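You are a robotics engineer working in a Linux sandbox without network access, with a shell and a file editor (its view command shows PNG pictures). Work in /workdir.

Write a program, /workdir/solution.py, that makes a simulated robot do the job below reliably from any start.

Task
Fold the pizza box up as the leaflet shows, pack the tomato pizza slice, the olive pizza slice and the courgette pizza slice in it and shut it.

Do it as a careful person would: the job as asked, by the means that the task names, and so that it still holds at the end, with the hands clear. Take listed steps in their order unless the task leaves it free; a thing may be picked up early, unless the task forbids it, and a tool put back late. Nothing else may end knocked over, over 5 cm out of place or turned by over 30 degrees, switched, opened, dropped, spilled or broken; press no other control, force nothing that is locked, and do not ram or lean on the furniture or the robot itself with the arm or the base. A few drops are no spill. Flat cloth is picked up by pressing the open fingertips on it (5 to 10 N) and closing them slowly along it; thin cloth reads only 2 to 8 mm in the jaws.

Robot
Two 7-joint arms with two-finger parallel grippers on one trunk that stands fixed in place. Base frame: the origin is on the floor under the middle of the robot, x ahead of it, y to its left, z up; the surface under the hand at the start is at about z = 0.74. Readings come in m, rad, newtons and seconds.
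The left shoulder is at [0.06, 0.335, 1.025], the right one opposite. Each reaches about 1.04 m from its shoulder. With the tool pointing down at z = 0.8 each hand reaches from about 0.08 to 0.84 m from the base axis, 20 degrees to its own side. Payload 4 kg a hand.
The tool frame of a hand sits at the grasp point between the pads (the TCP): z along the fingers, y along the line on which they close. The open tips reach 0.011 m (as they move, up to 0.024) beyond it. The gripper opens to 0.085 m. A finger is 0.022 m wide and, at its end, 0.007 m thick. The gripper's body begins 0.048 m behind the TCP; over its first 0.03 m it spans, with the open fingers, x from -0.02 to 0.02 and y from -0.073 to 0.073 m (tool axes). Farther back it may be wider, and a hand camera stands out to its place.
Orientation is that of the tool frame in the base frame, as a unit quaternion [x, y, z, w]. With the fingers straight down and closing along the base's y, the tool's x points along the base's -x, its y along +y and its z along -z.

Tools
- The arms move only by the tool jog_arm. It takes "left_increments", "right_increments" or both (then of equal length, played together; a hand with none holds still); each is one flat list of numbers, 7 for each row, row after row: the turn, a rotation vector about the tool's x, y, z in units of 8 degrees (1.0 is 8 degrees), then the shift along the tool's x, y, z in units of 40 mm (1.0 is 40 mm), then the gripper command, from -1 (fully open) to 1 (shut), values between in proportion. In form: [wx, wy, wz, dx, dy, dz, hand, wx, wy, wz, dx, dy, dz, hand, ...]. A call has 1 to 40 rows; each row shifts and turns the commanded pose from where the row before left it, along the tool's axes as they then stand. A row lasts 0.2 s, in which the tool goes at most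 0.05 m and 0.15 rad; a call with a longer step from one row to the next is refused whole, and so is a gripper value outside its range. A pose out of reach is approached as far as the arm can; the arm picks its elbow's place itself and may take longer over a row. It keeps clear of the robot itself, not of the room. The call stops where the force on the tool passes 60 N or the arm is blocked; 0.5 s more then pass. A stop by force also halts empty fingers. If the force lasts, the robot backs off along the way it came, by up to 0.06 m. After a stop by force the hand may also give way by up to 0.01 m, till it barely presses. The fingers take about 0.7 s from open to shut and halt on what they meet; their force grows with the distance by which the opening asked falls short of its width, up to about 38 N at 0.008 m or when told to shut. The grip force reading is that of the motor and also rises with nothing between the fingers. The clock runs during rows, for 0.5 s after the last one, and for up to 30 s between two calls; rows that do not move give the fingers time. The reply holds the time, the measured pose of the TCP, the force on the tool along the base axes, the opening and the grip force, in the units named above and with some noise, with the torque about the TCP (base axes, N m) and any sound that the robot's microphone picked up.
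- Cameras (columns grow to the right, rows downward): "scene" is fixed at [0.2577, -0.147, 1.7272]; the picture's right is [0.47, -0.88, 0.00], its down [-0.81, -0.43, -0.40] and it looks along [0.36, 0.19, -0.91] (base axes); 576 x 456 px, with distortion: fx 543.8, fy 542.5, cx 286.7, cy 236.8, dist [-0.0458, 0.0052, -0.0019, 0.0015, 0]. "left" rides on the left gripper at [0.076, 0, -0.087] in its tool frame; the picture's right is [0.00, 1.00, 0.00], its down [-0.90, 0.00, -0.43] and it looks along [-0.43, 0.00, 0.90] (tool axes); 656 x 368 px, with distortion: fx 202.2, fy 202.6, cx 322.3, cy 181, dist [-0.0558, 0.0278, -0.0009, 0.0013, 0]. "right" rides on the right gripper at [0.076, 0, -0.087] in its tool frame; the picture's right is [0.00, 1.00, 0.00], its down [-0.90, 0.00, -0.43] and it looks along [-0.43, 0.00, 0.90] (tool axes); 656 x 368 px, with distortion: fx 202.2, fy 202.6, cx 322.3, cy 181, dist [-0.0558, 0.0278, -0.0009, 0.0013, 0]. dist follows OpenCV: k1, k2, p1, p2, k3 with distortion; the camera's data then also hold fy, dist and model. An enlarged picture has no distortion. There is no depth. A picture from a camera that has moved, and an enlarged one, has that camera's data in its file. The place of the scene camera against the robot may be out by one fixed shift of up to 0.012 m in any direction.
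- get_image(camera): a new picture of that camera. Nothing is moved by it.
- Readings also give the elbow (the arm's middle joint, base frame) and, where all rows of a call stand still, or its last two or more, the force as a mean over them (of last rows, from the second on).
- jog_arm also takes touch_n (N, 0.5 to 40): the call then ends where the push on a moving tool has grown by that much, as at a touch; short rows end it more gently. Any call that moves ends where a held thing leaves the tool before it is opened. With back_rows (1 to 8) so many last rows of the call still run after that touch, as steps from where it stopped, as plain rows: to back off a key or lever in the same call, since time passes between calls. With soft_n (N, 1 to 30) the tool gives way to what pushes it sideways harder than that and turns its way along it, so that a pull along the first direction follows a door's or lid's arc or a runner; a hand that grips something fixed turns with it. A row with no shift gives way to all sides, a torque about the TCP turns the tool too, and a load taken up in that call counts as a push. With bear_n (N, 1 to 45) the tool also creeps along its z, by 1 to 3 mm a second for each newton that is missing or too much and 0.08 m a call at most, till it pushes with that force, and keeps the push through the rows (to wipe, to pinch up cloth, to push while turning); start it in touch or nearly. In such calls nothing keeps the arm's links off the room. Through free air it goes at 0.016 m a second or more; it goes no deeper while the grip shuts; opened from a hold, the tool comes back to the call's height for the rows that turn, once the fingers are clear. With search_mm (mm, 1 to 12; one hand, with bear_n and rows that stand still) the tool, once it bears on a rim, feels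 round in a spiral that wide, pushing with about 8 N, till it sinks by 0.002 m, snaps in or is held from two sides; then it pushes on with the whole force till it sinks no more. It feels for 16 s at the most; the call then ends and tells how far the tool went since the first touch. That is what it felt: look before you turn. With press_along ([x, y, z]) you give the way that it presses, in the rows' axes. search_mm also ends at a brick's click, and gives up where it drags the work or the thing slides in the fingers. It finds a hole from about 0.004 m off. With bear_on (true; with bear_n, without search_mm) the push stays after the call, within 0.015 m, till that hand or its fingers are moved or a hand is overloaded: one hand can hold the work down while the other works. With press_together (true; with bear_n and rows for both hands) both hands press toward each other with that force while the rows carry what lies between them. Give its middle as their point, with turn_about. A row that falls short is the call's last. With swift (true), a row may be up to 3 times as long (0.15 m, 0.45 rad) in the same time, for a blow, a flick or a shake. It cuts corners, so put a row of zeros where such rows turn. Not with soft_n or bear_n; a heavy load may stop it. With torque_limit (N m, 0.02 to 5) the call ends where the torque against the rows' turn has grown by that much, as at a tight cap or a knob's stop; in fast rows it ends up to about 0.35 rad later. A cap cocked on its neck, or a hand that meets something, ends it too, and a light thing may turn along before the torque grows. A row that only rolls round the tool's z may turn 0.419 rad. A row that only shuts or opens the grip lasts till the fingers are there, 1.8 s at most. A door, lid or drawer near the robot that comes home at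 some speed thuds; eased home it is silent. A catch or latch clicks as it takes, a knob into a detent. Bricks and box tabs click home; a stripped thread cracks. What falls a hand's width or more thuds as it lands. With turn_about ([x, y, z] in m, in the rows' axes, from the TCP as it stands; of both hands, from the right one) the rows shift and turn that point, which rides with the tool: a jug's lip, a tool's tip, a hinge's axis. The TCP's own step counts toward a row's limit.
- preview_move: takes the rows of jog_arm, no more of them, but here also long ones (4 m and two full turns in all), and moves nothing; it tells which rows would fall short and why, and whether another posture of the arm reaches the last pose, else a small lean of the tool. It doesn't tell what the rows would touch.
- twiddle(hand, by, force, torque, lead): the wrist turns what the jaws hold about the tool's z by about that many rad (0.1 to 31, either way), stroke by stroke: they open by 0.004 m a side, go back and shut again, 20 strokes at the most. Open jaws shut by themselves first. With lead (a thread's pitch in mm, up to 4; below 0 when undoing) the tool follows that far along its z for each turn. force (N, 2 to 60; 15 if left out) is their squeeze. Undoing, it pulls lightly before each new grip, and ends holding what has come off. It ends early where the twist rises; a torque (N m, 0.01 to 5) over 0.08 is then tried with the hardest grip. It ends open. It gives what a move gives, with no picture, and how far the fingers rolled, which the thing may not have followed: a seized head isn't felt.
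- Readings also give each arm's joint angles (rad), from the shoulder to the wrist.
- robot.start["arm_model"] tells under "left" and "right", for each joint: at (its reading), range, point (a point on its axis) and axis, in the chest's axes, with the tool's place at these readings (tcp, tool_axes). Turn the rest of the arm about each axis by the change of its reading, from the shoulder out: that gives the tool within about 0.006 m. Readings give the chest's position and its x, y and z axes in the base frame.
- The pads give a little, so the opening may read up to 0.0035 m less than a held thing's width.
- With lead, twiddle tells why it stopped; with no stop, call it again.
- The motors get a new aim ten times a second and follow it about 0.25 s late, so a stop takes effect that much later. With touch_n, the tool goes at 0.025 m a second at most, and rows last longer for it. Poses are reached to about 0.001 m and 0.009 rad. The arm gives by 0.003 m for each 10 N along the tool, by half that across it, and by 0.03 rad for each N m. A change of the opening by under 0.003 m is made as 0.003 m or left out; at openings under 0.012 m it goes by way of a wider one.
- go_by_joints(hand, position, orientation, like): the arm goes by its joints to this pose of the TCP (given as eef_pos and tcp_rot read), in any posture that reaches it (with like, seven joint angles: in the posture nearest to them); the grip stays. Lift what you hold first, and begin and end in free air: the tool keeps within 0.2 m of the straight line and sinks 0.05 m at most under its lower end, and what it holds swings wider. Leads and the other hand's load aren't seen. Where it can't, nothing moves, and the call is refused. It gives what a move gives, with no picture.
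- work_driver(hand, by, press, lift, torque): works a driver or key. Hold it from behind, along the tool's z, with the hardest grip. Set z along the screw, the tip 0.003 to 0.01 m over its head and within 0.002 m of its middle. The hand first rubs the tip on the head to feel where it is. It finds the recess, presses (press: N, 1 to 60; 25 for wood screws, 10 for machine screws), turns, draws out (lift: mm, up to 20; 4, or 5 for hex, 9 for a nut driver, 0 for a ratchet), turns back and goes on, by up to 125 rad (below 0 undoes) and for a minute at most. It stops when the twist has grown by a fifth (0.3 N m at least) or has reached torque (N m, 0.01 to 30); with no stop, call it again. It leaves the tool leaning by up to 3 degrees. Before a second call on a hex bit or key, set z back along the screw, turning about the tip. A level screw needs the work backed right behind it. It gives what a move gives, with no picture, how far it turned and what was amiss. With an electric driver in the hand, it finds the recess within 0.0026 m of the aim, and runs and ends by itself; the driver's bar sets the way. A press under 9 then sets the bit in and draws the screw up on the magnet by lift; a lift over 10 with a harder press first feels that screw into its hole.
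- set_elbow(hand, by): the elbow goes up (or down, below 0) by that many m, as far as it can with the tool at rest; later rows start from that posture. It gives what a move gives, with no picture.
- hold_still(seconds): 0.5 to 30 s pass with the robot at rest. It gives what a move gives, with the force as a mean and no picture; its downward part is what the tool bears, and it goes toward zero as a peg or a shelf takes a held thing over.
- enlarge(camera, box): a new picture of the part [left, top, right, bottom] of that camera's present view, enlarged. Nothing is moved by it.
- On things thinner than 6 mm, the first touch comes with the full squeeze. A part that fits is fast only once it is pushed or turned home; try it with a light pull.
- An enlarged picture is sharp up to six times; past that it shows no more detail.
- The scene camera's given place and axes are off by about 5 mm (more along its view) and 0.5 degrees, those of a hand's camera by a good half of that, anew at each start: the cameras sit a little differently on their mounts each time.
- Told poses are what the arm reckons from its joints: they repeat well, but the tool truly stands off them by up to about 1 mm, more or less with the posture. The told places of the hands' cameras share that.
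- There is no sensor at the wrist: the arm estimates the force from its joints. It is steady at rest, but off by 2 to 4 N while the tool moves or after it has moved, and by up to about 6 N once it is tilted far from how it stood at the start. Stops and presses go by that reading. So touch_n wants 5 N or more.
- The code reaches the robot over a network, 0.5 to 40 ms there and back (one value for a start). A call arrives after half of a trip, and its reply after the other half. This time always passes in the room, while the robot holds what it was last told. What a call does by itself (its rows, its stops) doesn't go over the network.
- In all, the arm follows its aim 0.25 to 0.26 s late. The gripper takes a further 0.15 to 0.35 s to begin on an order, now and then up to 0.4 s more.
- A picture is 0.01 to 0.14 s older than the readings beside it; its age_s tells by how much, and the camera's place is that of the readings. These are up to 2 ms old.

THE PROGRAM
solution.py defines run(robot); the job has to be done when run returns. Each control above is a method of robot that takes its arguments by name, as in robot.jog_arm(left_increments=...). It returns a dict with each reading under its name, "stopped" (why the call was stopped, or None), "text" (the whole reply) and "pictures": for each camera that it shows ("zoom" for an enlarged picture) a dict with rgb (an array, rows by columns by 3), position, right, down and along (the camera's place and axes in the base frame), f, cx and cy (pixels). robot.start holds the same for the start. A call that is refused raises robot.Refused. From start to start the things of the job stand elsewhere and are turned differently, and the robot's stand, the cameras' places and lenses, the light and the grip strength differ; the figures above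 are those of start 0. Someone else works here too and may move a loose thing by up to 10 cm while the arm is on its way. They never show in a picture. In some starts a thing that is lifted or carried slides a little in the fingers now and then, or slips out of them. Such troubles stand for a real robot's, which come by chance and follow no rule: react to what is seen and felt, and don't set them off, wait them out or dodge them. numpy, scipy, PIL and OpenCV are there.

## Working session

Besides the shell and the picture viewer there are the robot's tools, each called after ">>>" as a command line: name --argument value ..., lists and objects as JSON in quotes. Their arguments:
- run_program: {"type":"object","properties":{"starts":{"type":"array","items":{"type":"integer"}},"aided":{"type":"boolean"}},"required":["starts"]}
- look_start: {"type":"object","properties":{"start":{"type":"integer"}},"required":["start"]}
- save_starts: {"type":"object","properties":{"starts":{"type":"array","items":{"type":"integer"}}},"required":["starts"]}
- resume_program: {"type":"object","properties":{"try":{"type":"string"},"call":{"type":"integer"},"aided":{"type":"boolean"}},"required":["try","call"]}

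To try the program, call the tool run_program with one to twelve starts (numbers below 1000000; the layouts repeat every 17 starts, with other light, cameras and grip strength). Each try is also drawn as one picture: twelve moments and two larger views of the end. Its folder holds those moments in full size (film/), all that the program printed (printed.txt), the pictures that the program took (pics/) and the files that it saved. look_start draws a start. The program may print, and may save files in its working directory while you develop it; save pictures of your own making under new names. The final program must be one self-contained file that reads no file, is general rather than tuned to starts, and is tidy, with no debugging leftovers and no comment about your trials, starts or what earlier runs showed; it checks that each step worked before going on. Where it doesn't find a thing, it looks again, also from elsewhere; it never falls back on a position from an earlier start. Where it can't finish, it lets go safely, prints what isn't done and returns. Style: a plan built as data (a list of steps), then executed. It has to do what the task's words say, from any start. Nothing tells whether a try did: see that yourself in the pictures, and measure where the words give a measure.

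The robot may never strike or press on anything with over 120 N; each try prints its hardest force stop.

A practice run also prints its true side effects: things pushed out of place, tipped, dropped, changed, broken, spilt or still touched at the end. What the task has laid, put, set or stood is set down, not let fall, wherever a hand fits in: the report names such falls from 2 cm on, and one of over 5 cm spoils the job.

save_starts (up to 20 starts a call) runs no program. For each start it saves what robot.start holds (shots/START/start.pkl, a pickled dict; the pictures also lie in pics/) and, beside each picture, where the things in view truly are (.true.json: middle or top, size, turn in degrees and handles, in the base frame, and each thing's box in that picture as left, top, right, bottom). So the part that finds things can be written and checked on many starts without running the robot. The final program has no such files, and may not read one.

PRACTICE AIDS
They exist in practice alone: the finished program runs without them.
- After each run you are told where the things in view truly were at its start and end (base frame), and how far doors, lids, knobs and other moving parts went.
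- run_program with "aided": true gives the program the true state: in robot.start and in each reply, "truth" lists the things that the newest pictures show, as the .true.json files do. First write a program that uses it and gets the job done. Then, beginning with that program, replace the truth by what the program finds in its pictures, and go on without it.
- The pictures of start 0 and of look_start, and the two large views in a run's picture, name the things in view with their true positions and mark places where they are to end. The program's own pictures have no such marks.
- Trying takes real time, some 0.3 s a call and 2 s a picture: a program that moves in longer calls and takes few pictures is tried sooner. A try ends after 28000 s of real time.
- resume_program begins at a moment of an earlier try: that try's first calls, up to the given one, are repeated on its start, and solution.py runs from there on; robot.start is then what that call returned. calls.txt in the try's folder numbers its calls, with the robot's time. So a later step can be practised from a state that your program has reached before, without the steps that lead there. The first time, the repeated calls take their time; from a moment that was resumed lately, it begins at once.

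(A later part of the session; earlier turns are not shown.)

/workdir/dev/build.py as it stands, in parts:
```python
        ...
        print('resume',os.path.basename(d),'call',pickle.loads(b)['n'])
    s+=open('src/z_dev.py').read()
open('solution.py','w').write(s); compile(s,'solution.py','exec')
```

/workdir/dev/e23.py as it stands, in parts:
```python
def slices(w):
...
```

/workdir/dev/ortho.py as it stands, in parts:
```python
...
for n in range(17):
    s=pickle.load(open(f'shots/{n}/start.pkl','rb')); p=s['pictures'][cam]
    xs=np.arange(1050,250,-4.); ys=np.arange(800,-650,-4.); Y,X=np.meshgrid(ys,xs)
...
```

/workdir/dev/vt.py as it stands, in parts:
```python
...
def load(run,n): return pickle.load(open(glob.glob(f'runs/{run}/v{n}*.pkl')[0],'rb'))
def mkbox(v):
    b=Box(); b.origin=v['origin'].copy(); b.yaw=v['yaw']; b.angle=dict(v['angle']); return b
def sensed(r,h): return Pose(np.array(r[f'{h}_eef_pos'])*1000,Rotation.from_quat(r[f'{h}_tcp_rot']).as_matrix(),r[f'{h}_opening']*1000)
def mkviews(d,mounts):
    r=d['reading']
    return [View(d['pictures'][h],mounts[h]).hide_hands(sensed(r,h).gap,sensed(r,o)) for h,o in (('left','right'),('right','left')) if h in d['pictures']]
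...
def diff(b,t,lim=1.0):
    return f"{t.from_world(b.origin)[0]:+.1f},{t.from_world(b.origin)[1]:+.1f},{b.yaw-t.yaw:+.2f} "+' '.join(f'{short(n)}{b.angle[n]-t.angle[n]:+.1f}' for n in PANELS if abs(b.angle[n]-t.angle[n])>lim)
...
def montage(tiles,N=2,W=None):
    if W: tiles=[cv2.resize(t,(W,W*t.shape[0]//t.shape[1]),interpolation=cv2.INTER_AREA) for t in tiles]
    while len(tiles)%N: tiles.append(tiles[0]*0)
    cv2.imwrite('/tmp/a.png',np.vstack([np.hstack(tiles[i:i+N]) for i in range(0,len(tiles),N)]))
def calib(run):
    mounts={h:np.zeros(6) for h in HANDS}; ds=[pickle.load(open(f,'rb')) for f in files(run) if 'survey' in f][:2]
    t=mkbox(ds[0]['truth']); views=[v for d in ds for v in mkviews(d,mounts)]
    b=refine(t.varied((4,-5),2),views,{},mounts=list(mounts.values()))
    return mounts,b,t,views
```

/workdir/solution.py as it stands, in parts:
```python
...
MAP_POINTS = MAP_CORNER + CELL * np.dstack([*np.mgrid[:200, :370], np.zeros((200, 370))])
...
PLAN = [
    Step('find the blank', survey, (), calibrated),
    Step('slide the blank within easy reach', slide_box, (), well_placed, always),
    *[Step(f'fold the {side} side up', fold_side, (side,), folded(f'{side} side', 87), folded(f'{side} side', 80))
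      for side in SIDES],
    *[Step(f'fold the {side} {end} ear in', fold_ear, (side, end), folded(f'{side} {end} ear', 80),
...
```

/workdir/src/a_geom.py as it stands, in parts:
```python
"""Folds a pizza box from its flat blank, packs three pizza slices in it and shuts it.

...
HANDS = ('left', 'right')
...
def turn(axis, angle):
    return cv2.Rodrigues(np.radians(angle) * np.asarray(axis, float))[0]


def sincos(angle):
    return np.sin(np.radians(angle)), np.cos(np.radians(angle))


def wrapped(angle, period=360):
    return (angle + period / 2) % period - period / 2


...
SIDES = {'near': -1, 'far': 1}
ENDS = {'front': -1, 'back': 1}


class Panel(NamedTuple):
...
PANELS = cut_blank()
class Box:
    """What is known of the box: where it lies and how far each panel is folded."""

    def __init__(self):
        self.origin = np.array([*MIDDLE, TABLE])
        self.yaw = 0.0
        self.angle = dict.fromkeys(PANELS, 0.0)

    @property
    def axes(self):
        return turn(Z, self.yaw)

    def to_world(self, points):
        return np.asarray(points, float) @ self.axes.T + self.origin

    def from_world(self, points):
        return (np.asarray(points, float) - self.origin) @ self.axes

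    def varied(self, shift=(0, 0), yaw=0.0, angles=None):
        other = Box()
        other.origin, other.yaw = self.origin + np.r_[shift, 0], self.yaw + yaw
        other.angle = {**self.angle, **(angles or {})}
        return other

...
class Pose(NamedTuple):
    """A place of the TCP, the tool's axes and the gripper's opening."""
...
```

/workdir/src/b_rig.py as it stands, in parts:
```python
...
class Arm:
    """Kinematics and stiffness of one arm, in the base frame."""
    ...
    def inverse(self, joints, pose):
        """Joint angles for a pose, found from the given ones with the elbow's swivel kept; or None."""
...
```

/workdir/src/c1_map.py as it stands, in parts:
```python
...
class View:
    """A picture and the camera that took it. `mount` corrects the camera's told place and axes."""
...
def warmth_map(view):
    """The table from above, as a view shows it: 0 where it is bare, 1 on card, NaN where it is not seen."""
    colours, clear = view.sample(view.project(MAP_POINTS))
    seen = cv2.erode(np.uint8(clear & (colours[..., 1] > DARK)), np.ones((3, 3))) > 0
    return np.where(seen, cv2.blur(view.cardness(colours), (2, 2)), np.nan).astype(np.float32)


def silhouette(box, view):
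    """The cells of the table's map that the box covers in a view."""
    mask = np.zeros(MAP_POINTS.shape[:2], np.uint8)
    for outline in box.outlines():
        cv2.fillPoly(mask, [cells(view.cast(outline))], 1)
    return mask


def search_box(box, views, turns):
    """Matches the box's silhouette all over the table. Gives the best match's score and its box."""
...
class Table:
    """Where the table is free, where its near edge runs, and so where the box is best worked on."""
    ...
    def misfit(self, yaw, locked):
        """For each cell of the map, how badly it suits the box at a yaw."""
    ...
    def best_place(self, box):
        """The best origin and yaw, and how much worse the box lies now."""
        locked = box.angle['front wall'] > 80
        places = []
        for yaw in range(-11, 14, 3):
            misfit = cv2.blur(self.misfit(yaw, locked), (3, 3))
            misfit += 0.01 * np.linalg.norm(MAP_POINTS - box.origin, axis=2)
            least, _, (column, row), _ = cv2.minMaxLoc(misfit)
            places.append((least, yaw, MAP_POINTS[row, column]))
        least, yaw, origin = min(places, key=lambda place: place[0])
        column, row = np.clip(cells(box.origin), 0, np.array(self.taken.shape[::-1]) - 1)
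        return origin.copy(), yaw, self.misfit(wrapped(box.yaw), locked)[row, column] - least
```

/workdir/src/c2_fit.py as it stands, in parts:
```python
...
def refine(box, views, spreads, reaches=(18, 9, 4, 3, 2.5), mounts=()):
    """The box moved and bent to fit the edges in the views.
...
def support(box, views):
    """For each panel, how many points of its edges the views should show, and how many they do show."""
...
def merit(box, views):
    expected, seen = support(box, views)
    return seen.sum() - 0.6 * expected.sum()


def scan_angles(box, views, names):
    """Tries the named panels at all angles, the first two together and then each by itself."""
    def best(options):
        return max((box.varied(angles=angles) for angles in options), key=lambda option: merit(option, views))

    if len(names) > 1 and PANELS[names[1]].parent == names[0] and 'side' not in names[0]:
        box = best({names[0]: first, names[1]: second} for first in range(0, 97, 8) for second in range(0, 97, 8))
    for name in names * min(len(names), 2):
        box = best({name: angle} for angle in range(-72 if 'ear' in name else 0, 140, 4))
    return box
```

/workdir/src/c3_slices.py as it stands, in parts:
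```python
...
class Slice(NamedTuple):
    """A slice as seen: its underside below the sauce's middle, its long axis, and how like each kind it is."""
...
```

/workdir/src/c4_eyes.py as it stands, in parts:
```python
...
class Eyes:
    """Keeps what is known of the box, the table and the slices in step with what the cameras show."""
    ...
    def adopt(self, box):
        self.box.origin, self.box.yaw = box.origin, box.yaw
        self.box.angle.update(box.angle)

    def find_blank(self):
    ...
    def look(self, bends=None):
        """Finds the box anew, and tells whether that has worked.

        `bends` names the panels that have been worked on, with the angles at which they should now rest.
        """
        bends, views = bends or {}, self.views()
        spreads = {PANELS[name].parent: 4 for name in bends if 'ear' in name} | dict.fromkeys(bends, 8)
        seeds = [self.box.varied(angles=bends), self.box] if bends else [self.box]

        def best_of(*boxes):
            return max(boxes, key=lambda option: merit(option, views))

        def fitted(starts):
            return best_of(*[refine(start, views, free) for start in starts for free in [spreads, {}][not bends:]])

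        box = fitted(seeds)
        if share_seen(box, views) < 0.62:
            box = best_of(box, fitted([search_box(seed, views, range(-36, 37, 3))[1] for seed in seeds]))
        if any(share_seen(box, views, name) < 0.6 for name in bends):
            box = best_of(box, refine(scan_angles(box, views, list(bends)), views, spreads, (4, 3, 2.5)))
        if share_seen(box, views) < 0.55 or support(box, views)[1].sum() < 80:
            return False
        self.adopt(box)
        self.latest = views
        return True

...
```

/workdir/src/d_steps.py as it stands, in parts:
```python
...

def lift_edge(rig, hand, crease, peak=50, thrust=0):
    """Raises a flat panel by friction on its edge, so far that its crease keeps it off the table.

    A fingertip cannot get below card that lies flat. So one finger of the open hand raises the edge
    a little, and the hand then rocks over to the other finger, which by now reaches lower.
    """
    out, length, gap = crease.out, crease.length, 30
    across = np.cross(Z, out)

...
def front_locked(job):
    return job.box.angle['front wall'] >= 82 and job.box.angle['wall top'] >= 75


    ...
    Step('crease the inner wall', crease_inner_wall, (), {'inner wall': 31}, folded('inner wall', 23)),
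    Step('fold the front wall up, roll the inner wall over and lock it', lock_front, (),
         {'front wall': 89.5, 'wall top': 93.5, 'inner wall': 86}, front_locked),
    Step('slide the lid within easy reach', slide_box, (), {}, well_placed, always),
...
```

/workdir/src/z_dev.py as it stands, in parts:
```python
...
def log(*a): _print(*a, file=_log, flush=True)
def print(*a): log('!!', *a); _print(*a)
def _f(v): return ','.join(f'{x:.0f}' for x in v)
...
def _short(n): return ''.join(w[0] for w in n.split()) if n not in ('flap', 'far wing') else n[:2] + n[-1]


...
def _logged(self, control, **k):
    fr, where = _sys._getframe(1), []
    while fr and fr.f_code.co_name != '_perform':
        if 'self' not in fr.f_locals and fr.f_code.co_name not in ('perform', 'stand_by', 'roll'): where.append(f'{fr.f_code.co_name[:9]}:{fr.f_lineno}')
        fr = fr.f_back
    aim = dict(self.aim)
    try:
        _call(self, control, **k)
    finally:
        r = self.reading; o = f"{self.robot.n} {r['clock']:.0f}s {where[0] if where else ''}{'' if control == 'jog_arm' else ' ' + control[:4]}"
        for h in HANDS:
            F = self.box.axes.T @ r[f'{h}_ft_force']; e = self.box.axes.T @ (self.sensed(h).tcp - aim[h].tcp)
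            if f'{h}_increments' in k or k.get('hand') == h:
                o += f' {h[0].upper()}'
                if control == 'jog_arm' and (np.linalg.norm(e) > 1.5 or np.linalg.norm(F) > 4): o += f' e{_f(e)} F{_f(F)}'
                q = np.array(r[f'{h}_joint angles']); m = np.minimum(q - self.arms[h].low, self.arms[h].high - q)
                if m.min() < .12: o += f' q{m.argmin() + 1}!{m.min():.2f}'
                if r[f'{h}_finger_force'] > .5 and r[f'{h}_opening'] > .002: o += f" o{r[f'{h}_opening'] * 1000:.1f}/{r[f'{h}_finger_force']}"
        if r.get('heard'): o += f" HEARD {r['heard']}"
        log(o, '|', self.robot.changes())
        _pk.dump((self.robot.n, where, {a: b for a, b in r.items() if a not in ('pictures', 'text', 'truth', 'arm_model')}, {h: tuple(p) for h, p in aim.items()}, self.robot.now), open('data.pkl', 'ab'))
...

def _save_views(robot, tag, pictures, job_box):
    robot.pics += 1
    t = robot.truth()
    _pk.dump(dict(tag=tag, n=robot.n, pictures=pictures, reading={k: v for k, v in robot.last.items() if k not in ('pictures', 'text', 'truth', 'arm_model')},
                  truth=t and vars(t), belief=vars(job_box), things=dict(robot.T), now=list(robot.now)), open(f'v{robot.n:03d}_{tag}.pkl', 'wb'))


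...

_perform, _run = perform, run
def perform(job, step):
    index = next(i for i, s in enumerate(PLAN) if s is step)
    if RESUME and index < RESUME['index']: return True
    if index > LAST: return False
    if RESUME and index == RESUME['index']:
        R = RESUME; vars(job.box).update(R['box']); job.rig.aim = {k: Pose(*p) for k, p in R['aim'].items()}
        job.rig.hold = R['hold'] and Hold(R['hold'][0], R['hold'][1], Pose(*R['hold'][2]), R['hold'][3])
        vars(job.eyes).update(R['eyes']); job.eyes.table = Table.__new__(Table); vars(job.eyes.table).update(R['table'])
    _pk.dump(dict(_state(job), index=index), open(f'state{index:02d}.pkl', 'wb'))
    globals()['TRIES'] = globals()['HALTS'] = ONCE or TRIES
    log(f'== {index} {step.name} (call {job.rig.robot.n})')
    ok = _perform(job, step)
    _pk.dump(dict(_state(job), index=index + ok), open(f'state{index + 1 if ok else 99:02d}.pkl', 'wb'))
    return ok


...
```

```bash
cd /workdir && cat dev/vt.py dev/replay.py dev/ov.py dev/v.py; nproc; free -g
```

```text
import sys,glob,pickle,os,numpy as np,cv2,time
os.chdir('/workdir')
exec('\n'.join(open(f).read() for f in sorted(glob.glob('src/[a-d]*.py'))))
np.set_printoptions(precision=1,suppress=True,linewidth=220)
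def files(run): return sorted(glob.glob(f'runs/{run}/v*.pkl'))
def load(run,n): return pickle.load(open(glob.glob(f'runs/{run}/v{n}*.pkl')[0],'rb'))
def mkbox(v):
    b=Box(); b.origin=v['origin'].copy(); b.yaw=v['yaw']; b.angle=dict(v['angle']); return b
def sensed(r,h): return Pose(np.array(r[f'{h}_eef_pos'])*1000,Rotation.from_quat(r[f'{h}_tcp_rot']).as_matrix(),r[f'{h}_opening']*1000)
def mkviews(d,mounts):
    r=d['reading']
    return [View(d['pictures'][h],mounts[h]).hide_hands(sensed(r,h).gap,sensed(r,o)) for h,o in (('left','right'),('right','left')) if h in d['pictures']]
def short(n): return ''.join(w[0] for w in n.split()) if n not in ('flap','far wing') else n[:2]+n[-1]
def diff(b,t,lim=1.0):
    return f"{t.from_world(b.origin)[0]:+.1f},{t.from_world(b.origin)[1]:+.1f},{b.yaw-t.yaw:+.2f} "+' '.join(f'{short(n)}{b.angle[n]-t.angle[n]:+.1f}' for n in PANELS if abs(b.angle[n]-t.angle[n])>lim)
def show(box,view,s=1,reach=2.5):
    im=view.picture['rgb'][...,::-1].copy(); im[view.clear<.5]=im[view.clear<.5]*.6+(70,0,0)
    im=cv2.resize(im,None,fx=s,fy=s,interpolation=cv2.INTER_CUBIC); e=Edges(box,view,reach)
    for p,n,o,st,ol in zip(e.pixels,e.normals,e.offsets,e.strength,e.outline):
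        q=tuple(np.int32(((p+.5)*s-.5)*16)); 
        cv2.circle(im,q,16,(0,0,255) if st<.3 else (0,255,0) if ol else (255,255,0),-1,cv2.LINE_AA,4)
    return im
def montage(tiles,N=2,W=None):
    if W: tiles=[cv2.resize(t,(W,W*t.shape[0]//t.shape[1]),interpolation=cv2.INTER_AREA) for t in tiles]
    while len(tiles)%N: tiles.append(tiles[0]*0)
    cv2.imwrite('/tmp/a.png',np.vstack([np.hstack(tiles[i:i+N]) for i in range(0,len(tiles),N)]))
def calib(run):
    mounts={h:np.zeros(6) for h in HANDS}; ds=[pickle.load(open(f,'rb')) for f in files(run) if 'survey' in f][:2]
    t=mkbox(ds[0]['truth']); views=[v for d in ds for v in mkviews(d,mounts)]
    b=refine(t.varied((4,-5),2),views,{},mounts=list(mounts.values()))
    return mounts,b,t,views
"""replay.py RUN... : real Eyes on saved views"""
exec(open('/workdir/dev/vt.py').read())
import re
V=os.environ.get('V')
class Fake:
    def get_image(s,camera): return dict(pictures=s.d['pictures'])
    def sensed(s,h): return sensed(s.d['reading'],h)
for run in sys.argv[1:]:
    F=Fake(); b=Box(); E=Eyes(F,F,b); fs=files(run); ds=[pickle.load(open(f,'rb')) for f in fs]
    views=[]
    for d in [d for d in ds if d['tag']=='survey'][:2]: F.d=d; views+=E.views()
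    t=mkbox(d['truth']); b.origin=t.origin+(5,5,0); b.yaw=t.yaw+2; t0=time.time(); E.calibrate([],views); print(run,diff(b,t),len(E.loose),'edge',E.table.edge,f'{time.time()-t0:.1f}s')
    heads=[(int(a),int(c)) for a,c in re.findall(r'== (\d+) .*call (\d+)',open(f'runs/{run}/log.txt').read())]+[(99,ds[-1]['n'])]
    errs=[]
    for d in ds:
        n=d['n']; F.d=d
        if d['tag']!='look': continue
        k=max(i for i,(s,c) in enumerate(heads[:-1]) if c<n); step=heads[k][0]; post=heads[k+1][1]==n
        t=mkbox(d['truth']); exp=PLAN[step].bends if post else {}
        if step in (1,12): b.origin,b.yaw=d['belief']['origin'].copy(),d['belief']['yaw']
        if os.environ.get('KICK'): b.origin=b.origin+np.r_[np.random.uniform(-70,70,2),0]; b.yaw+=np.random.uniform(-15,15)
        t0=time.time(); ok=E.look(exp); t0=time.time()-t0; vs=E.views()
        e,s=support(b,vs); errs.append([*t.from_world(b.origin)[:2],b.yaw-t.yaw])
        if V or not ok or abs(np.array(errs[-1])).max()>2.5: print(n,step,'' if ok else 'LOST',f'{t0:.1f}s {e.sum():.0f}:{s.sum()/e.sum():.2f}',*[f'{short(k)}{e[i]:.0f}:{s[i]/max(e[i],1):.2f}' for i,k in enumerate(PANELS) if k in exp],'|',diff(b,t,1.5))
        if not ok or abs(np.array(errs[-1])).max()>6: E.adopt(t)
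    errs=np.array(errs); print(run,'mean',errs.mean(0).round(2).tolist(),'sd',errs.std(0).round(2).tolist(),'max',np.abs(errs).max(0).round(2).tolist())
"""ov.py RUNDIR n1,n2,.. [cams] : views with true model overlaid"""
import sys,glob,pickle,os,numpy as np,cv2
os.chdir('/workdir')
exec(''.join(open(f).read() for f in sorted(glob.glob('src/[a-c]*.py'))))
def load(run,n): return pickle.load(open(glob.glob(f'runs/{run}/v{n}*.pkl')[0],'rb'))
def mkbox(v):
    b=Box(); b.origin=v['origin'].copy(); b.yaw=v['yaw']; b.angle=dict(v['angle']); return b
def draw(im,view,box,col=(255,0,0),s=1):
    for o in box.outlines():
        pts=np.vstack([np.linspace(a,b,8) for a,b in zip(o,np.roll(o,-1,0))]); uv=view.project(pts)
        for a,b in zip(uv,uv[1:]):
            if max(abs(a).max(),abs(b).max())<3000: cv2.line(im,tuple(np.int32((a+.5)*s*16-8)),tuple(np.int32((b+.5)*s*16-8)),col,1,cv2.LINE_AA,4)
if __name__=='__main__':
    run=sys.argv[1]; tiles=[]
    for n in sys.argv[2].split(','):
        d=load(run,n)
        for c in (sys.argv[3] if len(sys.argv)>3 else 'left,right').split(','):
            p=d['pictures'][c]; im=p['rgb'][...,::-1].copy()
            if os.environ.get('O'): draw(im,View(p,np.zeros(6)),mkbox(d['truth']))
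            cv2.putText(im,f'{n} {c}',(4,14),0,.5,(0,255,255)); tiles.append(cv2.resize(im,(int(os.environ.get('W',656)),int(os.environ.get('W',656))*368//656),interpolation=cv2.INTER_AREA))
    N=int(os.environ.get('N',2))
    while len(tiles)%N: tiles.append(tiles[0]*0)
    cv2.imwrite('/tmp/a.png',np.vstack([np.hstack(tiles[i:i+N]) for i in range(0,len(tiles),N)]))
"""v.py RUN glob cams -> /tmp/a.png"""
import sys,glob,pickle,cv2,numpy as np,os
d=sorted(glob.glob('/workdir/runs/*'))[-1] if sys.argv[1]=='-' else glob.glob(f'/workdir/runs/{sys.argv[1]}*')[0]
fs=[f for pat in sys.argv[2].split(',') for f in sorted(glob.glob(f'{d}/v{pat}*.pkl'))]; cams=sys.argv[3].split(',') if len(sys.argv)>3 else ['left','right','zoom']
W=int(os.environ.get('W',500)); N=int(os.environ.get('N',3)); H=int(W*(.79 if cams==['zoom'] else .57)); ims=[]
for f in fs:
    P=pickle.load(open(f,'rb'))['pictures']
    for c in cams:
        o=np.zeros((H,W,3),'u1')
        if c in P:
            i=P[c]['rgb'][...,::-1]; k=min(W/i.shape[1],H/i.shape[0]); i=cv2.resize(i,None,fx=k,fy=k,interpolation=cv2.INTER_AREA); o[:i.shape[0],:i.shape[1]]=i[:H,:W]
        cv2.putText(o,os.path.basename(f)[:4]+c[0],(4,14),0,0.5,(0,0,255),1); ims.append(o)
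while len(ims)%N: ims.append(ims[0]*0)
cv2.imwrite('/tmp/a.png',np.vstack([np.hstack(ims[i:i+N]) for i in range(0,len(ims),N)]))
2
               total        used        free      shared  buff/cache   available
Mem:               3           0           3           0           0           3
Swap:              0           0           0
```

```bash
cd /workdir && V=1 python3 dev/replay.py 051_start0 2>&1 | tail -22; grep -n "==" runs/051_start0/log.txt | tail -5; ls runs/052_start0 runs/053_start0 runs/054_start0 | grep -E "^v|start"
```

```text
118 6  0.4s 536:0.83 nfe46:0.86 | -1.3,-0.6,+0.07 nbe-1.7
127 7  0.4s 542:0.83 ffe46:0.90 | -0.9,-0.3,-0.07 nbe-1.6
135 8  0.4s 546:0.86 ns110:0.88 | -0.4,-0.5,-0.10 nbe-1.6
143 9  0.4s 545:0.83 fs110:0.87 | -0.3,-0.4,-0.09 nbe-1.6
154 10  0.9s 340:0.70 iw44:0.05 | -0.1,-0.2,-0.36 fw-36.6 wt-9.5 nbe-1.6 fs+2.8
183 11  0.6s 862:0.62 | -1.7,-0.8,-0.19 fw-50.4 wt-50.9 iw-27.6 fs+3.2
188 11 LOST 0.6s 413:0.41 | -1.7,-0.8,-0.19 fw-50.4 wt-50.9 iw-27.6 fs+3.2
193 11  0.1s 430:0.78 | -1.1,-0.2,+0.48 
220 11  0.6s 662:0.61 | -0.6,-10.5,+0.14 fw+16.8 ns+7.1 nfe+12.0 ffe+2.2
226 11  0.1s 481:0.85 | -0.2,-0.3,+0.22 
231 11  0.1s 424:0.81 | -0.4,-0.3,+0.43 
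259 11  0.1s 946:0.66 | -0.9,+2.5,-0.07 fw+14.9 iw-13.7 ns-2.5 nfe-11.8 fs-1.6
264 11  0.1s 479:0.62 | +1.0,+1.4,+0.07 fw+14.9 iw-13.7 ns-2.5 nfe-11.8 fs-1.6
269 11 LOST 0.6s 420:0.60 | +1.0,+1.4,+0.07 fw+14.9 iw-13.7 ns-2.5 nfe-11.7 fs-1.6
290 11  0.1s 684:0.91 | -0.8,-0.5,+0.10 fw+3.5 iw-2.7 ns-5.0
296 11  0.1s 576:0.71 | -1.2,-1.4,+0.47 fw+3.5 iw-2.7 ns-5.0
301 11  0.1s 565:0.69 | -1.8,-1.4,+0.77 fw+3.5 iw-2.7 ns-5.0
322 11  0.1s 682:0.91 | -0.4,-0.6,-0.06 fw+4.4 iw-3.9 ns-4.8
328 11  0.1s 578:0.70 | -0.5,-1.5,+0.26 fw+4.4 iw-3.9 ns-4.8
333 11  0.1s 566:0.69 | -1.3,-1.5,+0.66 fw+4.4 iw-3.9 ns-4.8
349 11  0.4s 572:0.81 fw37:0.77 wt34:0.88 iw46:0.72 | -0.4,-0.6,+0.23 fw+6.2 iw-3.8 ns-6.6
051_start0 mean [-0.54, -0.89, 0.1] sd [0.63, 1.88, 0.25] max [1.76, 10.52, 0.77]
79:== 7 fold the far front ear in (call 118)
86:== 8 set the near side upright (call 127)
92:== 9 set the far side upright (call 135)
98:== 10 fold the front wall up (call 143)
107:== 11 roll the inner wall over and lock it (call 154)
runs/052_start0:
v149_look.pkl
v153_look.pkl
v170_look.pkl
runs/053_start0:
v149_look.pkl
v153_look.pkl
v160_look.pkl
v195_look.pkl
runs/054_start0:
v188_look.pkl
v193_look.pkl
v200_look.pkl
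v205_look.pkl
v210_look.pkl
v220_look.pkl
```

```bash
cd /workdir && df -h . | tail -1 && du -sh runs && python3 - <<'E'
import re
p='src/c2_fit.py'; s=open(p).read()
old=s[s.index('def scan_angles'):]
new='''def scan_angles(box, views, names):
    """Tries the named panels at all angles, the first two together and then each by itself.

    A panel stays as it was unless the views speak for another angle.
    """
    def best(options):
        other = max((box.varied(angles=angles) for angles in options), key=lambda option: merit(option, views))
        return other if merit(other, views) > merit(box, views) + 4 else box

    if len(names) > 1 and PANELS[names[1]].parent == names[0] and 'side' not in names[0]:
        box = best({names[0]: first, names[1]: second} for first in range(0, 97, 6) for second in range(0, 97, 8))
    for name in names * min(len(names), 2):
        box = best({name: angle} for angle in range(-72 if 'ear' in name else 0, 140, 4))
    return box
'''
open(p,'w').write(s.replace(old,new))
p='src/a_geom.py'; s=open(p).read()
s=s.replace("ENDS = {'front': -1, 'back': 1}\n","ENDS = {'front': -1, 'back': 1}\nLOCKED = {'front wall': 89.5, 'wall top': 93.5, 'inner wall': 86}  # the angles with the tabs in their slots\n")
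s=s.replace('''    def to_world(self, points):
        return np.asarray(points, float) @ self.axes.T + self.origin
''','''    @property
    def locked(self):
        return self.angle['front wall'] >= 82 and self.angle['wall top'] >= 75

    def to_world(self, points):
        return np.asarray(points, float) @ self.axes.T + self.origin
''')
open(p,'w').write(s)
p='src/c4_eyes.py'; s=open(p).read()
s=s.replace("self.box.angle.update(box.angle)\n","self.box.angle.update(box.angle | LOCKED if box.locked else box.angle)\n")
open(p,'w').write(s)
p='src/c1_map.py'; s=open(p).read()
s=s.replace("        locked = box.angle['front wall'] > 80\n","").replace("self.misfit(yaw, locked), (3","self.misfit(yaw, box.locked), (3").replace("wrapped(box.yaw), locked)","wrapped(box.yaw), box.locked)")
open(p,'w').write(s)
p='src/d_steps.py'; s=open(p).read()
s=s.replace("    return job.box.angle['front wall'] >= 82 and job.box.angle['wall top'] >= 75","    return job.box.locked")
s=s.replace("lock_front, (),\n         {'front wall': 89.5, 'wall top': 93.5, 'inner wall': 86}, front_locked),","lock_front, (), LOCKED, front_locked),")
open(p,'w').write(s)

p='src/z_dev.py'; s=open(p).read()
a=s.index("def _save_views"); b=s.index("_perform, _run = perform, run")
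s=s[:a]+'''def _diff(b, t, lim=2.0):
    if t is None: return ''
    o = t.from_world(b.origin)
    return f'ERR {o[0]:+.1f},{o[1]:+.1f},{b.yaw - t.yaw:+.1f} ' + ' '.join(f'{_short(n)}{b.angle[n] - t.angle[n]:+.0f}' for n in PANELS if abs(b.angle[n] - t.angle[n]) > lim)


_view, _look, _calibrate, _find_blank, _find_slices = Eyes.view, Eyes.look, Eyes.calibrate, Eyes.find_blank, find_slices
_PICS, _EYES = {}, []
def _save(s, tag, before, **more):
    robot = s.robot; t = robot.truth()
    _pk.dump(dict(tag=tag, n=robot.n, pictures=dict(_PICS), reading={k: v for k, v in s.rig.reading.items() if k not in ('pictures', 'text', 'truth', 'arm_model')},
                  truth=t and vars(t), belief=vars(before), after=vars(s.box), mounts=s.mounts, things=dict(robot.T), now=list(robot.now), **more), open(f'v{robot.n:03d}_{tag}.pkl', 'wb'))
    _PICS.clear()
def _view2(s, hand):
    v = _view(s, hand); _PICS[hand] = v.picture; _EYES[:] = [s]
    by = _sys._getframe(1).f_code.co_name
    if by in ('hover_over_slice', 'spot_slice'): _save(s, 'slice', s.box)
    return v
_views = Eyes.views
def _views2(s):
    v = _views(s)
    by = _sys._getframe(1).f_code.co_name
    if by in ('survey', 'find_blank'): _save(s, by, s.box)
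    return v
def _look2(s, bends=None):
    before, t0 = s.box.varied(), _time.process_time()
    ok = _look(s, bends); t0 = _time.process_time() - t0
    e, n = support(s.box, s.latest) if ok else (np.ones(len(PANELS)), np.zeros(len(PANELS)))
    moved = before.from_world(s.box.origin)
    log(f'{s.robot.n} LOOK', '' if ok else 'LOST', f'{t0:.1f}s {e.sum():.0f}:{n.sum() / e.sum():.2f} moved {moved[0]:.1f},{moved[1]:.1f},{s.box.yaw - before.yaw:.1f}',
        *[f'{_short(k)}={s.box.angle[k]:.1f}({e[i]:.0f}:{n[i] / max(e[i], 1):.2f})' for i, k in enumerate(PANELS) if k in (bends or {})], _diff(s.box, s.robot.truth()))
    _save(s, 'look', before, bends=bends, ok=ok)
    return ok
def _calibrate2(s, far, views):
    _calibrate(s, far, views)
    log('CALIB', _f(s.box.origin), f'{s.box.yaw:.1f}', _diff(s.box, s.robot.truth()), 'edge', s.table.edge, 'best', s.table.best_place(s.box), 'loose', len(s.loose), {h: m.round(1).tolist() for h, m in s.mounts.items()})
def _find_blank2(s):
    v = _find_blank(s); log('BLANK', _f(s.box.origin), s.box.yaw, _diff(s.box, s.robot.truth())); return v
def find_slices(view, box):
    found = _find_slices(view, box); o = []
    for p in found:
        c = box.from_world(p.centre); o.append(f"{max(p.likeness, key=p.likeness.get)[:3]}@{_f(c)},{wrapped(p.yaw - box.yaw - 90, 180):.0f}")
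        T = [t for k, t in _EYES[0].robot.T.items() if k.endswith('slice')] if _EYES else []
        if T:
            t = min(T, key=lambda t: np.linalg.norm(np.array(t['centre']) * 1000 - p.centre)); d = (p.centre + 10 * Z - np.array(t['centre']) * 1000) @ turn(Z, t['yaw'])
            o[-1] += f"[{t['name'][:3]} {_f(d)},{wrapped(p.yaw - t['yaw'], 180):.0f}]"
    line = 'SLICES ' + ' '.join(o)
    if line != globals().get('_LASTS'): log(line)
    globals()['_LASTS'] = line
    return found
Eyes.view, Eyes.views, Eyes.look, Eyes.calibrate, Eyes.find_blank = _view2, _views2, _look2, _calibrate2, _find_blank2


def _state(job):
    h, e = job.rig.hold, job.eyes
    return dict(n=job.rig.robot.n, box=vars(job.box), aim={k: tuple(p) for k, p in job.rig.aim.items()}, hold=h and (h.hand, h.spot, tuple(h.aim), h.give),
                mounts=e.mounts, loose=[tuple(p) for p in e.loose], table=e.table and vars(e.table), T=job.rig.robot.T,
                start={k: job.rig.robot.start[k] for k in ('arm_model', 'chest axes', 'chest position')})


'''+s[b:]
s=s.replace("vars(job.eyes).update(R['eyes']); job.eyes.table = Table.__new__(Table); vars(job.eyes.table).update(R['table'])",
"job.eyes.mounts, job.eyes.loose = R['mounts'], [Slice(*p) for p in R['loose']]; job.eyes.table = Table.__new__(Table); vars(job.eyes.table).update(R['table'])\n        job.eyes.look()")
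open(p,'w').write(s)
E
python3 dev/replay.py 057_start2 057_start9 056_start0 2>&1 | tail -30
```

```text
/dev/vda        252G  2.3G   79G   3% /
791M	runs
057_start2 +1.0,+0.3,+0.16  2 edge 352.0 2.0s
345 21 LOST 0.6s 19:0.43 | +1.8,+0.8,+0.46 bw-1.8 flp-3.0 nfe-2.7 fs+2.3 ffe-2.1
363 21 LOST 0.6s 18:0.38 | +0.0,+0.0,+0.00 
057_start2 mean [1.04, 0.37, 0.09] sd [0.7, 0.57, 0.19] max [2.25, 1.89, 0.53]
057_start9 +0.6,-0.2,+0.09  3 edge 348.0 2.1s
057_start9 mean [0.65, -0.01, -0.01] sd [0.75, 0.69, 0.19] max [2.28, 1.22, 0.48]
Traceback (most recent call last):
  File "/workdir/dev/replay.py", line 12, in <module>
    t=mkbox(d['truth']); b.origin=t.origin+(5,5,0); b.yaw=t.yaw+2; t0=time.time(); E.calibrate([],views); print(run,diff(b,t),len(E.loose),'edge',E.table.edge,f'{time.time()-t0:.1f}s')
                                                                                   ~~~~~~~~~~~^^^^^^^^^^
  File "<string>", line 912, in calibrate
  File "<string>", line 569, in search_box
ZeroDivisionError: division by zero
```

```bash
cd /workdir && KICK=1 python3 dev/replay.py 057_start2 057_start9 2>&1 | tail -50
```

```text
/workdir/dev/replay.py:24: RuntimeWarning: invalid value encountered in scalar divide
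  if V or not ok or abs(np.array(errs[-1])).max()>2.5: print(n,step,'' if ok else 'LOST',f'{t0:.1f}s {e.sum():.0f}:{s.sum()/e.sum():.2f}',*[f'{short(k)}{e[i]:.0f}:{s[i]/max(e[i],1):.2f}' for i,k in enumerate(PANELS) if k in exp],'|',diff(b,t,1.5))
057_start2 +1.0,+0.3,+0.16  2 edge 352.0 1.9s
140 10 LOST 1.9s 240:0.18 iw72:0.02 | -1.2,+48.3,-10.37 iw-31.4
232 15 LOST 1.9s 260:0.09 flp92:0.02 | +9.2,-6.6,+11.97 flp-54.1 nfe-2.8 ffe-3.6
244 16 LOST 0.6s 524:0.10 | -16.8,+46.3,+7.03 
290 18 LOST 0.5s 269:0.16 | -14.2,-8.7,-1.64 bw-2.0 l-16.8
316 19 LOST 0.6s 404:0.18 | +41.4,+16.1,-12.29 
326 20 LOST 0.6s 370:0.23 | +10.1,+32.7,-14.59 
345 21 LOST 0.1s 0:nan | -57.0,-8.4,-10.30 
363 21 LOST 0.6s 12:0.00 | +42.4,-23.8,-13.84 
391 21 LOST 0.6s 355:0.22 | +9.7,+29.7,+0.91 
057_start2 mean [1.25, 3.77, -1.19] sd [14.43, 13.89, 5.04] max [57.0, 48.32, 14.59]
057_start9 +0.6,-0.2,+0.09  3 edge 348.0 1.9s
140 10 LOST 1.9s 224:0.14 iw72:0.02 | -41.6,+52.7,+9.36 iw-31.2 nbe-2.0 ffe+2.1
243 15 LOST 1.9s 346:0.04 flp92:0.00 | +4.9,+58.3,-13.23 flp-54.3 nfe-3.3 ffe-3.7
255 16 LOST 0.6s 518:0.11 | -53.3,-22.6,+7.45 
261 16 LOST 1.9s 553:0.07 l88:0.10 | +29.0,+30.6,-14.61 l-15.4
301 18 LOST 0.7s 276:0.05 | +42.1,-58.9,-6.69 bw-4.2
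337 20 LOST 0.6s 330:0.15 | -48.1,+17.5,-8.89 
363 21 LOST 0.6s 302:0.12 | -48.6,-26.7,+6.05 
057_start9 mean [-2.79, 1.33, -0.62] sd [17.97, 18.29, 4.35] max [53.3, 58.91, 14.61]
```

```bash
cd /workdir && cat > /tmp/k.py <<'E'
exec(open('/workdir/dev/vt.py').read())
tiles=[]
for run,ns in (('057_start2',(244,316,391)),('057_start9',(255,301,337))):
    m,_,_,_=calib(run)
    for n in ns:
        d=load(run,n); t=mkbox(d['truth']); vs=mkviews(d,m)
        s,b=search_box(t.varied((40,-30),10),vs,range(-36,37,3))
        print(run,n,round(s,2),diff(b,t))
        for v in vs:
            w=warmth_map(v); im=np.uint8(np.nan_to_num(np.clip(w,0,1)*200+55)); im=cv2.cvtColor(im,cv2.COLOR_GRAY2BGR)
            for bb,c in ((t,(0,255,0)),(b,(0,0,255))):
                cs,_=cv2.findContours(silhouette(bb,v),0,1); cv2.drawContours(im,cs,-1,c)
            tiles.append(im[::-1,::-1].copy())
montage(tiles,4)
E
python3 /tmp/k.py
```

```text
057_start2 244 0.27 -20.4,+63.5,-5.00 
057_start2 316 0.16 +311.2,+140.6,+10.00 
057_start2 391 0.16 +315.4,+144.8,+13.00 
057_start9 255 0.29 -39.8,+52.7,-8.00 
057_start9 301 0.16 +294.0,+157.6,+13.00 
057_start9 337 0.16 +291.8,+151.7,+10.00 
```

View /tmp/a.png

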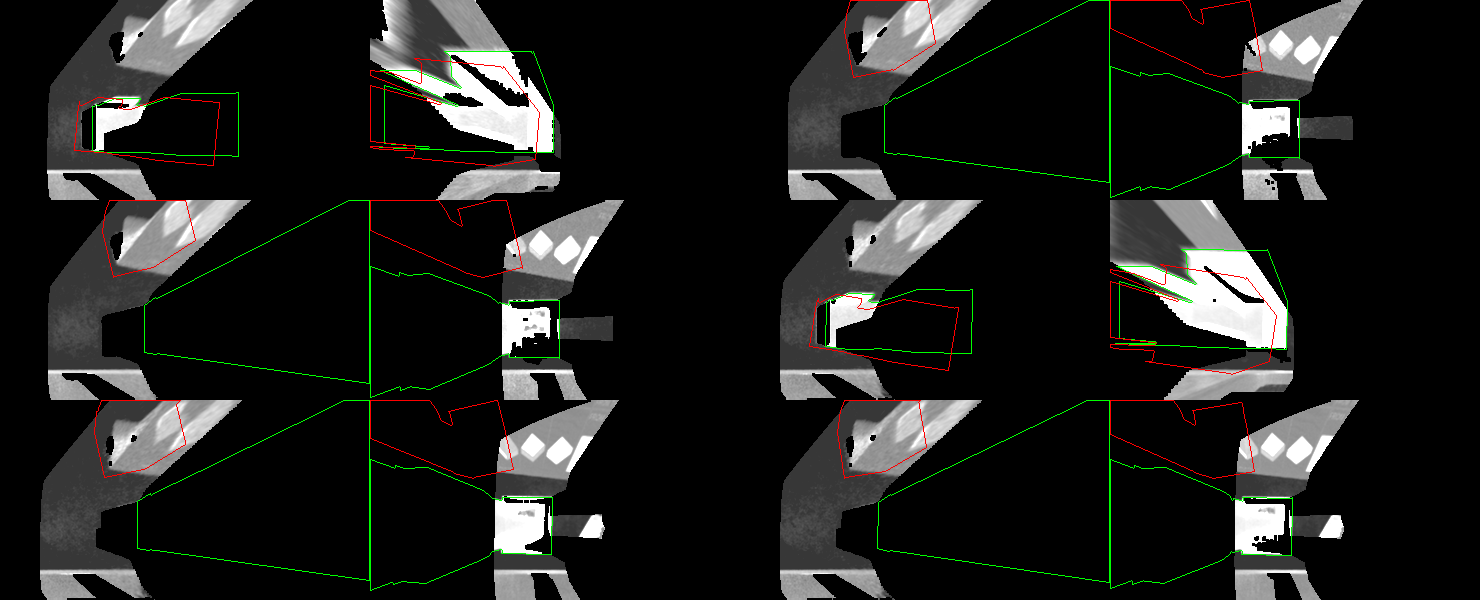

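```bash
cd /workdir && python3 - <<'E'
p='src/c2_fit.py'; s=open(p).read()
s=s.replace('''def scan_angles(''','''def search_about(box, views):
    """The best fit from starts all round the box's last place."""
    starts = [box.varied(radius * np.array(sincos(way))) for radius, ways in ((45, 6), (90, 12))
              for way in np.arange(ways) * 360 / ways]
    return max((refine(start, views, {}, (30, 24, 16, 9, 4)) for start in starts), key=lambda fit: merit(fit, views))


def scan_angles(''')
open(p,'w').write(s)
p='src/c4_eyes.py'; s=open(p).read()
s=s.replace("fitted([search_box(seed, views, range(-36, 37, 3))[1] for seed in seeds])","fitted([search_about(seed, views) for seed in seeds])")
open(p,'w').write(s)
E
KICK=1 python3 dev/replay.py 057_start2 057_start9 2>&1 | tail -50
```

```text
/workdir/dev/replay.py:24: RuntimeWarning: invalid value encountered in scalar divide
  if V or not ok or abs(np.array(errs[-1])).max()>2.5: print(n,step,'' if ok else 'LOST',f'{t0:.1f}s {e.sum():.0f}:{s.sum()/e.sum():.2f}',*[f'{short(k)}{e[i]:.0f}:{s[i]/max(e[i],1):.2f}' for i,k in enumerate(PANELS) if k in exp],'|',diff(b,t,1.5))
057_start2 +1.0,+0.3,+0.16  2 edge 352.0 1.9s
345 21 LOST 1.4s 6:0.30 | -18.9,-2.6,+6.23 bw-1.8 flp-3.1 nfe-2.6 fs+2.2 ffe-2.1
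363 21 LOST 0.1s 0:nan | -65.5,+6.5,+2.55 
057_start2 mean [-1.36, 0.45, 0.32] sd [11.35, 1.28, 1.09] max [65.53, 6.55, 6.23]
057_start9 +0.6,-0.2,+0.09  3 edge 348.0 1.8s
204 13  0.4s 308:0.88 nw76:0.96 | -3.0,-1.1,-1.06 nfe-3.0 nbe-2.8 fs+1.7 ffe-1.6
301 18 LOST 1.5s 362:0.20 | +16.7,+9.0,+13.96 flp-4.3 nfe-3.0 nbe-2.9 fs+1.9 ffe-1.6
057_start9 mean [0.91, 0.18, 0.36] sd [2.81, 1.64, 2.31] max [16.65, 8.97, 13.96]
```

```bash
cd /workdir && ls shots | head -30 && ls shots/1 shots/1/pics && python3 -c "
import json,glob
for s in range(17):
    f=glob.glob(f'shots/{s}/pics/*scene.true.json')[0]; d=json.load(open(f)); T=d if isinstance(d,list) else d.get('things',d)
    o=[]
    for t in T:
        if t['name']=='pizza box' or 'slice' in t['name'] or 'board' in t['name'] or 'leaflet' in t['name']: o.append(f\"{t['name'][:4]} {t['centre'][0]*1000:.0f},{t['centre'][1]*1000:.0f},{t['yaw']:.0f}\")
    print(s,' | '.join(o))
"; python3 -m pyflakes --version
```

```text
0
1
10
11
12
13
14
15
16
2
3
4
5
6
7
8
9
shots/1:
pics
start.pkl

shots/1/pics:
000_left.json
000_left.png
000_left.true.json
000_right.json
000_right.png
000_right.true.json
000_scene.json
000_scene.png
000_scene.true.json
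0 pizz 581,99,-11 | toma 662,-339,-7 | oliv 676,-262,-13 | cour 690,-185,-13 | pizz 676,-262,-10
1 pizz 643,270,4 | toma 681,-99,-112 | oliv 751,-133,-118 | cour 821,-166,-119
2 pizz 499,14,-8 | toma 682,-265,130 | oliv 619,-312,124 | cour 556,-358,123 | pizz 619,-312,127
3 pizz 494,223,25 | toma 466,-178,-35 | oliv 513,-116,-41 | cour 561,-54,-41
4 pizz 591,157,-9 | toma 511,-263,-49 | oliv 573,-216,-55 | cour 634,-168,-56 | pizz 573,-216,-53
5 pizz 617,170,-30 | toma 596,-93,-169 | oliv 607,-170,-175 | cour 617,-247,-176 | pizz 607,-170,-172
6 pizz 602,168,11 | toma 692,-204,63 | oliv 625,-165,57 | cour 557,-125,56
7 pizz 505,241,-1 | toma 505,-109,-121 | oliv 569,-153,-127 | cour 633,-197,-128 | pizz 569,-153,-124
8 pizz 538,250,-5 | toma 646,-226,50 | oliv 589,-173,44 | cour 532,-120,44 | pizz 589,-173,47
9 pizz 557,192,-17 | toma 415,-247,-28 | oliv 455,-180,-34 | cour 495,-113,-34 | pizz 455,-180,-31
10 pizz 489,90,-1 | toma 499,-333,-82 | oliv 576,-326,-88 | cour 654,-320,-89 | pizz 576,-326,-85 | box  798,100,-91
11 pizz 589,226,0 | toma 524,-95,-154 | oliv 555,-167,-160 | cour 585,-239,-160 | pizz 555,-167,-157
12 pizz 636,193,19 | toma 658,-135,-179 | oliv 655,-213,175 | cour 653,-291,175
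13 pizz 511,175,13 | toma 655,-150,139 | oliv 601,-207,133 | cour 547,-263,133 | pizz 601,-207,136
14 pizz 599,178,3 | toma 504,-94,-93 | oliv 582,-102,-99 | cour 659,-110,-99 | pizz 582,-102,-96
15 pizz 567,169,19 | toma 562,-281,1 | oliv 564,-203,-5 | cour 567,-126,-5 | pizz 564,-203,-2
16 pizz 633,184,6 | toma 664,-223,5 | oliv 662,-145,-1 | cour 660,-67,-2 | pizz 662,-145,2
python3.13: No module named pyflakes
```

```bash
cd /workdir && cat > dev/mock.py <<'E'
"""kinematic mock: runs the whole plan without physics; flags joint limits"""
exec(open('/workdir/dev/vt.py').read())
import json
class Refused(Exception): pass
class Mock:
    Refused=Refused
    def __init__(s,n):
        s.start=pickle.load(open(f'shots/{n}/start.pkl','rb')); s.r={k:v for k,v in s.start.items()}; s.r['stopped']=None
        s.arms={h:Arm(s.start,h) for h in HANDS}; s.q={h:s.arms[h].home.copy() for h in HANDS}; s.p={h:sensed(s.start,h) for h in HANDS}
        d=json.load(open(glob.glob(f'shots/{n}/pics/*scene.true.json')[0])); d=d if isinstance(d,list) else d['things']; s.T={t['name']:t for t in d}
        s.slices={k:Slice(np.array(s.T[k+' pizza slice']['centre'])*1000-10*Z,s.T[k+' pizza slice']['yaw'],{o:float(o==k) for o in SLOTS}) for k in SLOTS}
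        s.held=None; s.worst={}; s.t=0; s.n=0
    def note(s,h,ok):
        a=s.arms[h]; m=np.minimum(s.q[h]-a.low,a.high-s.q[h]); v=m.min() if ok else -9
        key=(STEP[0],h[0].upper())
        if v<s.worst.get(key,(.1,))[0]: s.worst[key]=(round(v,2),m.argmin()+1)
    def reply(s):
        s.n+=1
        for h in HANDS:
            p=s.p[h]; gap=p.gap; f=0
            if h=='right':
                if gap>41 and s.held:
                    k=s.held; s.slices[k]=s.slices[k]._replace(centre=p.tip-4.5*Z,yaw=np.degrees(np.arctan2(p.rot[1,1],p.rot[0,1]))+90); s.held=None
                near=[k for k,c in s.slices.items() if np.linalg.norm(c.centre-p.tip)<12]
                if 20<gap<40 and near and not s.held: s.held=near[0]
                if s.held: gap,f=38,4
            fake=4*Z if sys._getframe(5).f_code.co_name=='lift_edge' and h in s.moving else 0
            s.r.update({f'{h}_eef_pos':(p.tcp+fake)/1000,f'{h}_tcp_rot':Rotation.from_matrix(p.rot).as_quat(),f'{h}_opening':gap/1000,f'{h}_finger_force':f,f'{h}_joint angles':s.q[h]})
        s.r['heard']='click, click'
        return dict(s.r)
    def jog_arm(s,**k):
        s.moving=[h for h in HANDS if f'{h}_increments' in k]
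        for h in s.moving:
            rows=np.reshape(k[f'{h}_increments'],(-1,7)); assert len(rows)<=40
            for r in rows:
                assert np.linalg.norm(r[:3])*np.radians(8)<=.15 and np.linalg.norm(r[3:6])*40<=50 and abs(r[6])<=1,r
                p=s.p[h]; s.p[h]=Pose(p.tcp+p.rot@r[3:6]*40,p.rot@cv2.Rodrigues(np.radians(r[:3]*8))[0],(1-r[6])/2*85)
                q=s.arms[h].inverse(s.q[h],s.p[h])
                if q is not None: s.q[h]=q
                s.note(h,q is not None)
        return s.reply()
    def go_by_joints(s,hand,position,orientation,like):
        s.moving=[]; s.p[hand]=Pose(np.array(position)*1000,Rotation.from_quat(orientation).as_matrix(),s.p[hand].gap); s.q[hand]=np.array(like); s.note(hand,True); return s.reply()
    def hold_still(s,seconds): s.moving=[]; return s.reply()
STEP=[0]
RealEyes=Eyes
class Eyes(RealEyes):
    def view(s,hand): return None
    def find_blank(s):
        t=s.robot.T['pizza box']; s.box.origin[:2]=np.array(t['centre'][:2])*1000; s.box.yaw=t['yaw']
        return [View(s.robot.start['pictures'][h],np.zeros(6)) for h in ('left','right','scene')]
    def calibrate(s,far,views):
        s.table=Table.__new__(Table); s.table.edge=400; s.table.taken=np.zeros(MAP_POINTS.shape[:2],np.float32); s.loose=list(s.robot.slices.values())
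    def look(s,bends=None):
        s.box.angle.update(bends or {}); s.latest=[None,None]
        if STEP[0]==20 and bends is not None:
            for k,x in (('tomato',55),('olive',-55)): s.robot.slices[k]=s.robot.slices[k]._replace(centre=s.box.to_world((x,2,3)))
        return True
def find_slices(view,box): return list(M.slices.values())
_perform=perform
def perform(job,step):
    STEP[0]=next(i for i,s in enumerate(PLAN) if s is step); return _perform(job,step)
for n in map(int,sys.argv[1:]):
    M=Mock(n); run(M); print(n,M.n,'calls',' '.join(f'{a}{b}:{v[0]}(q{v[1]})' for (a,b),v in M.worst.items()),flush=True)
E
time python3 dev/mock.py 0 1 2 3 4 5 6 7 8 9 10 11 12 13 14 15 16 2>&1 | tail -40
```

```text
0 236 calls 
pack the courgette slice: the work is out of the right arm's reach
pack the courgette slice: the work is out of the right arm's reach
pack the courgette slice: the work is out of the right arm's reach
pack the courgette slice: the work is out of the right arm's reach
pack the courgette slice: the work is out of the right arm's reach
Not done: pack the courgette slice; shut the lid
1 214 calls 
2 230 calls 
3 230 calls 
4 236 calls 
5 236 calls 
6 236 calls 
7 230 calls 
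8 236 calls 
9 236 calls 
10 230 calls 
11 236 calls 
12 236 calls 
13 230 calls 
14 236 calls 
15 236 calls 
16 236 calls 
real	0m35.297s
user	0m35.239s
sys	0m0.154s
```

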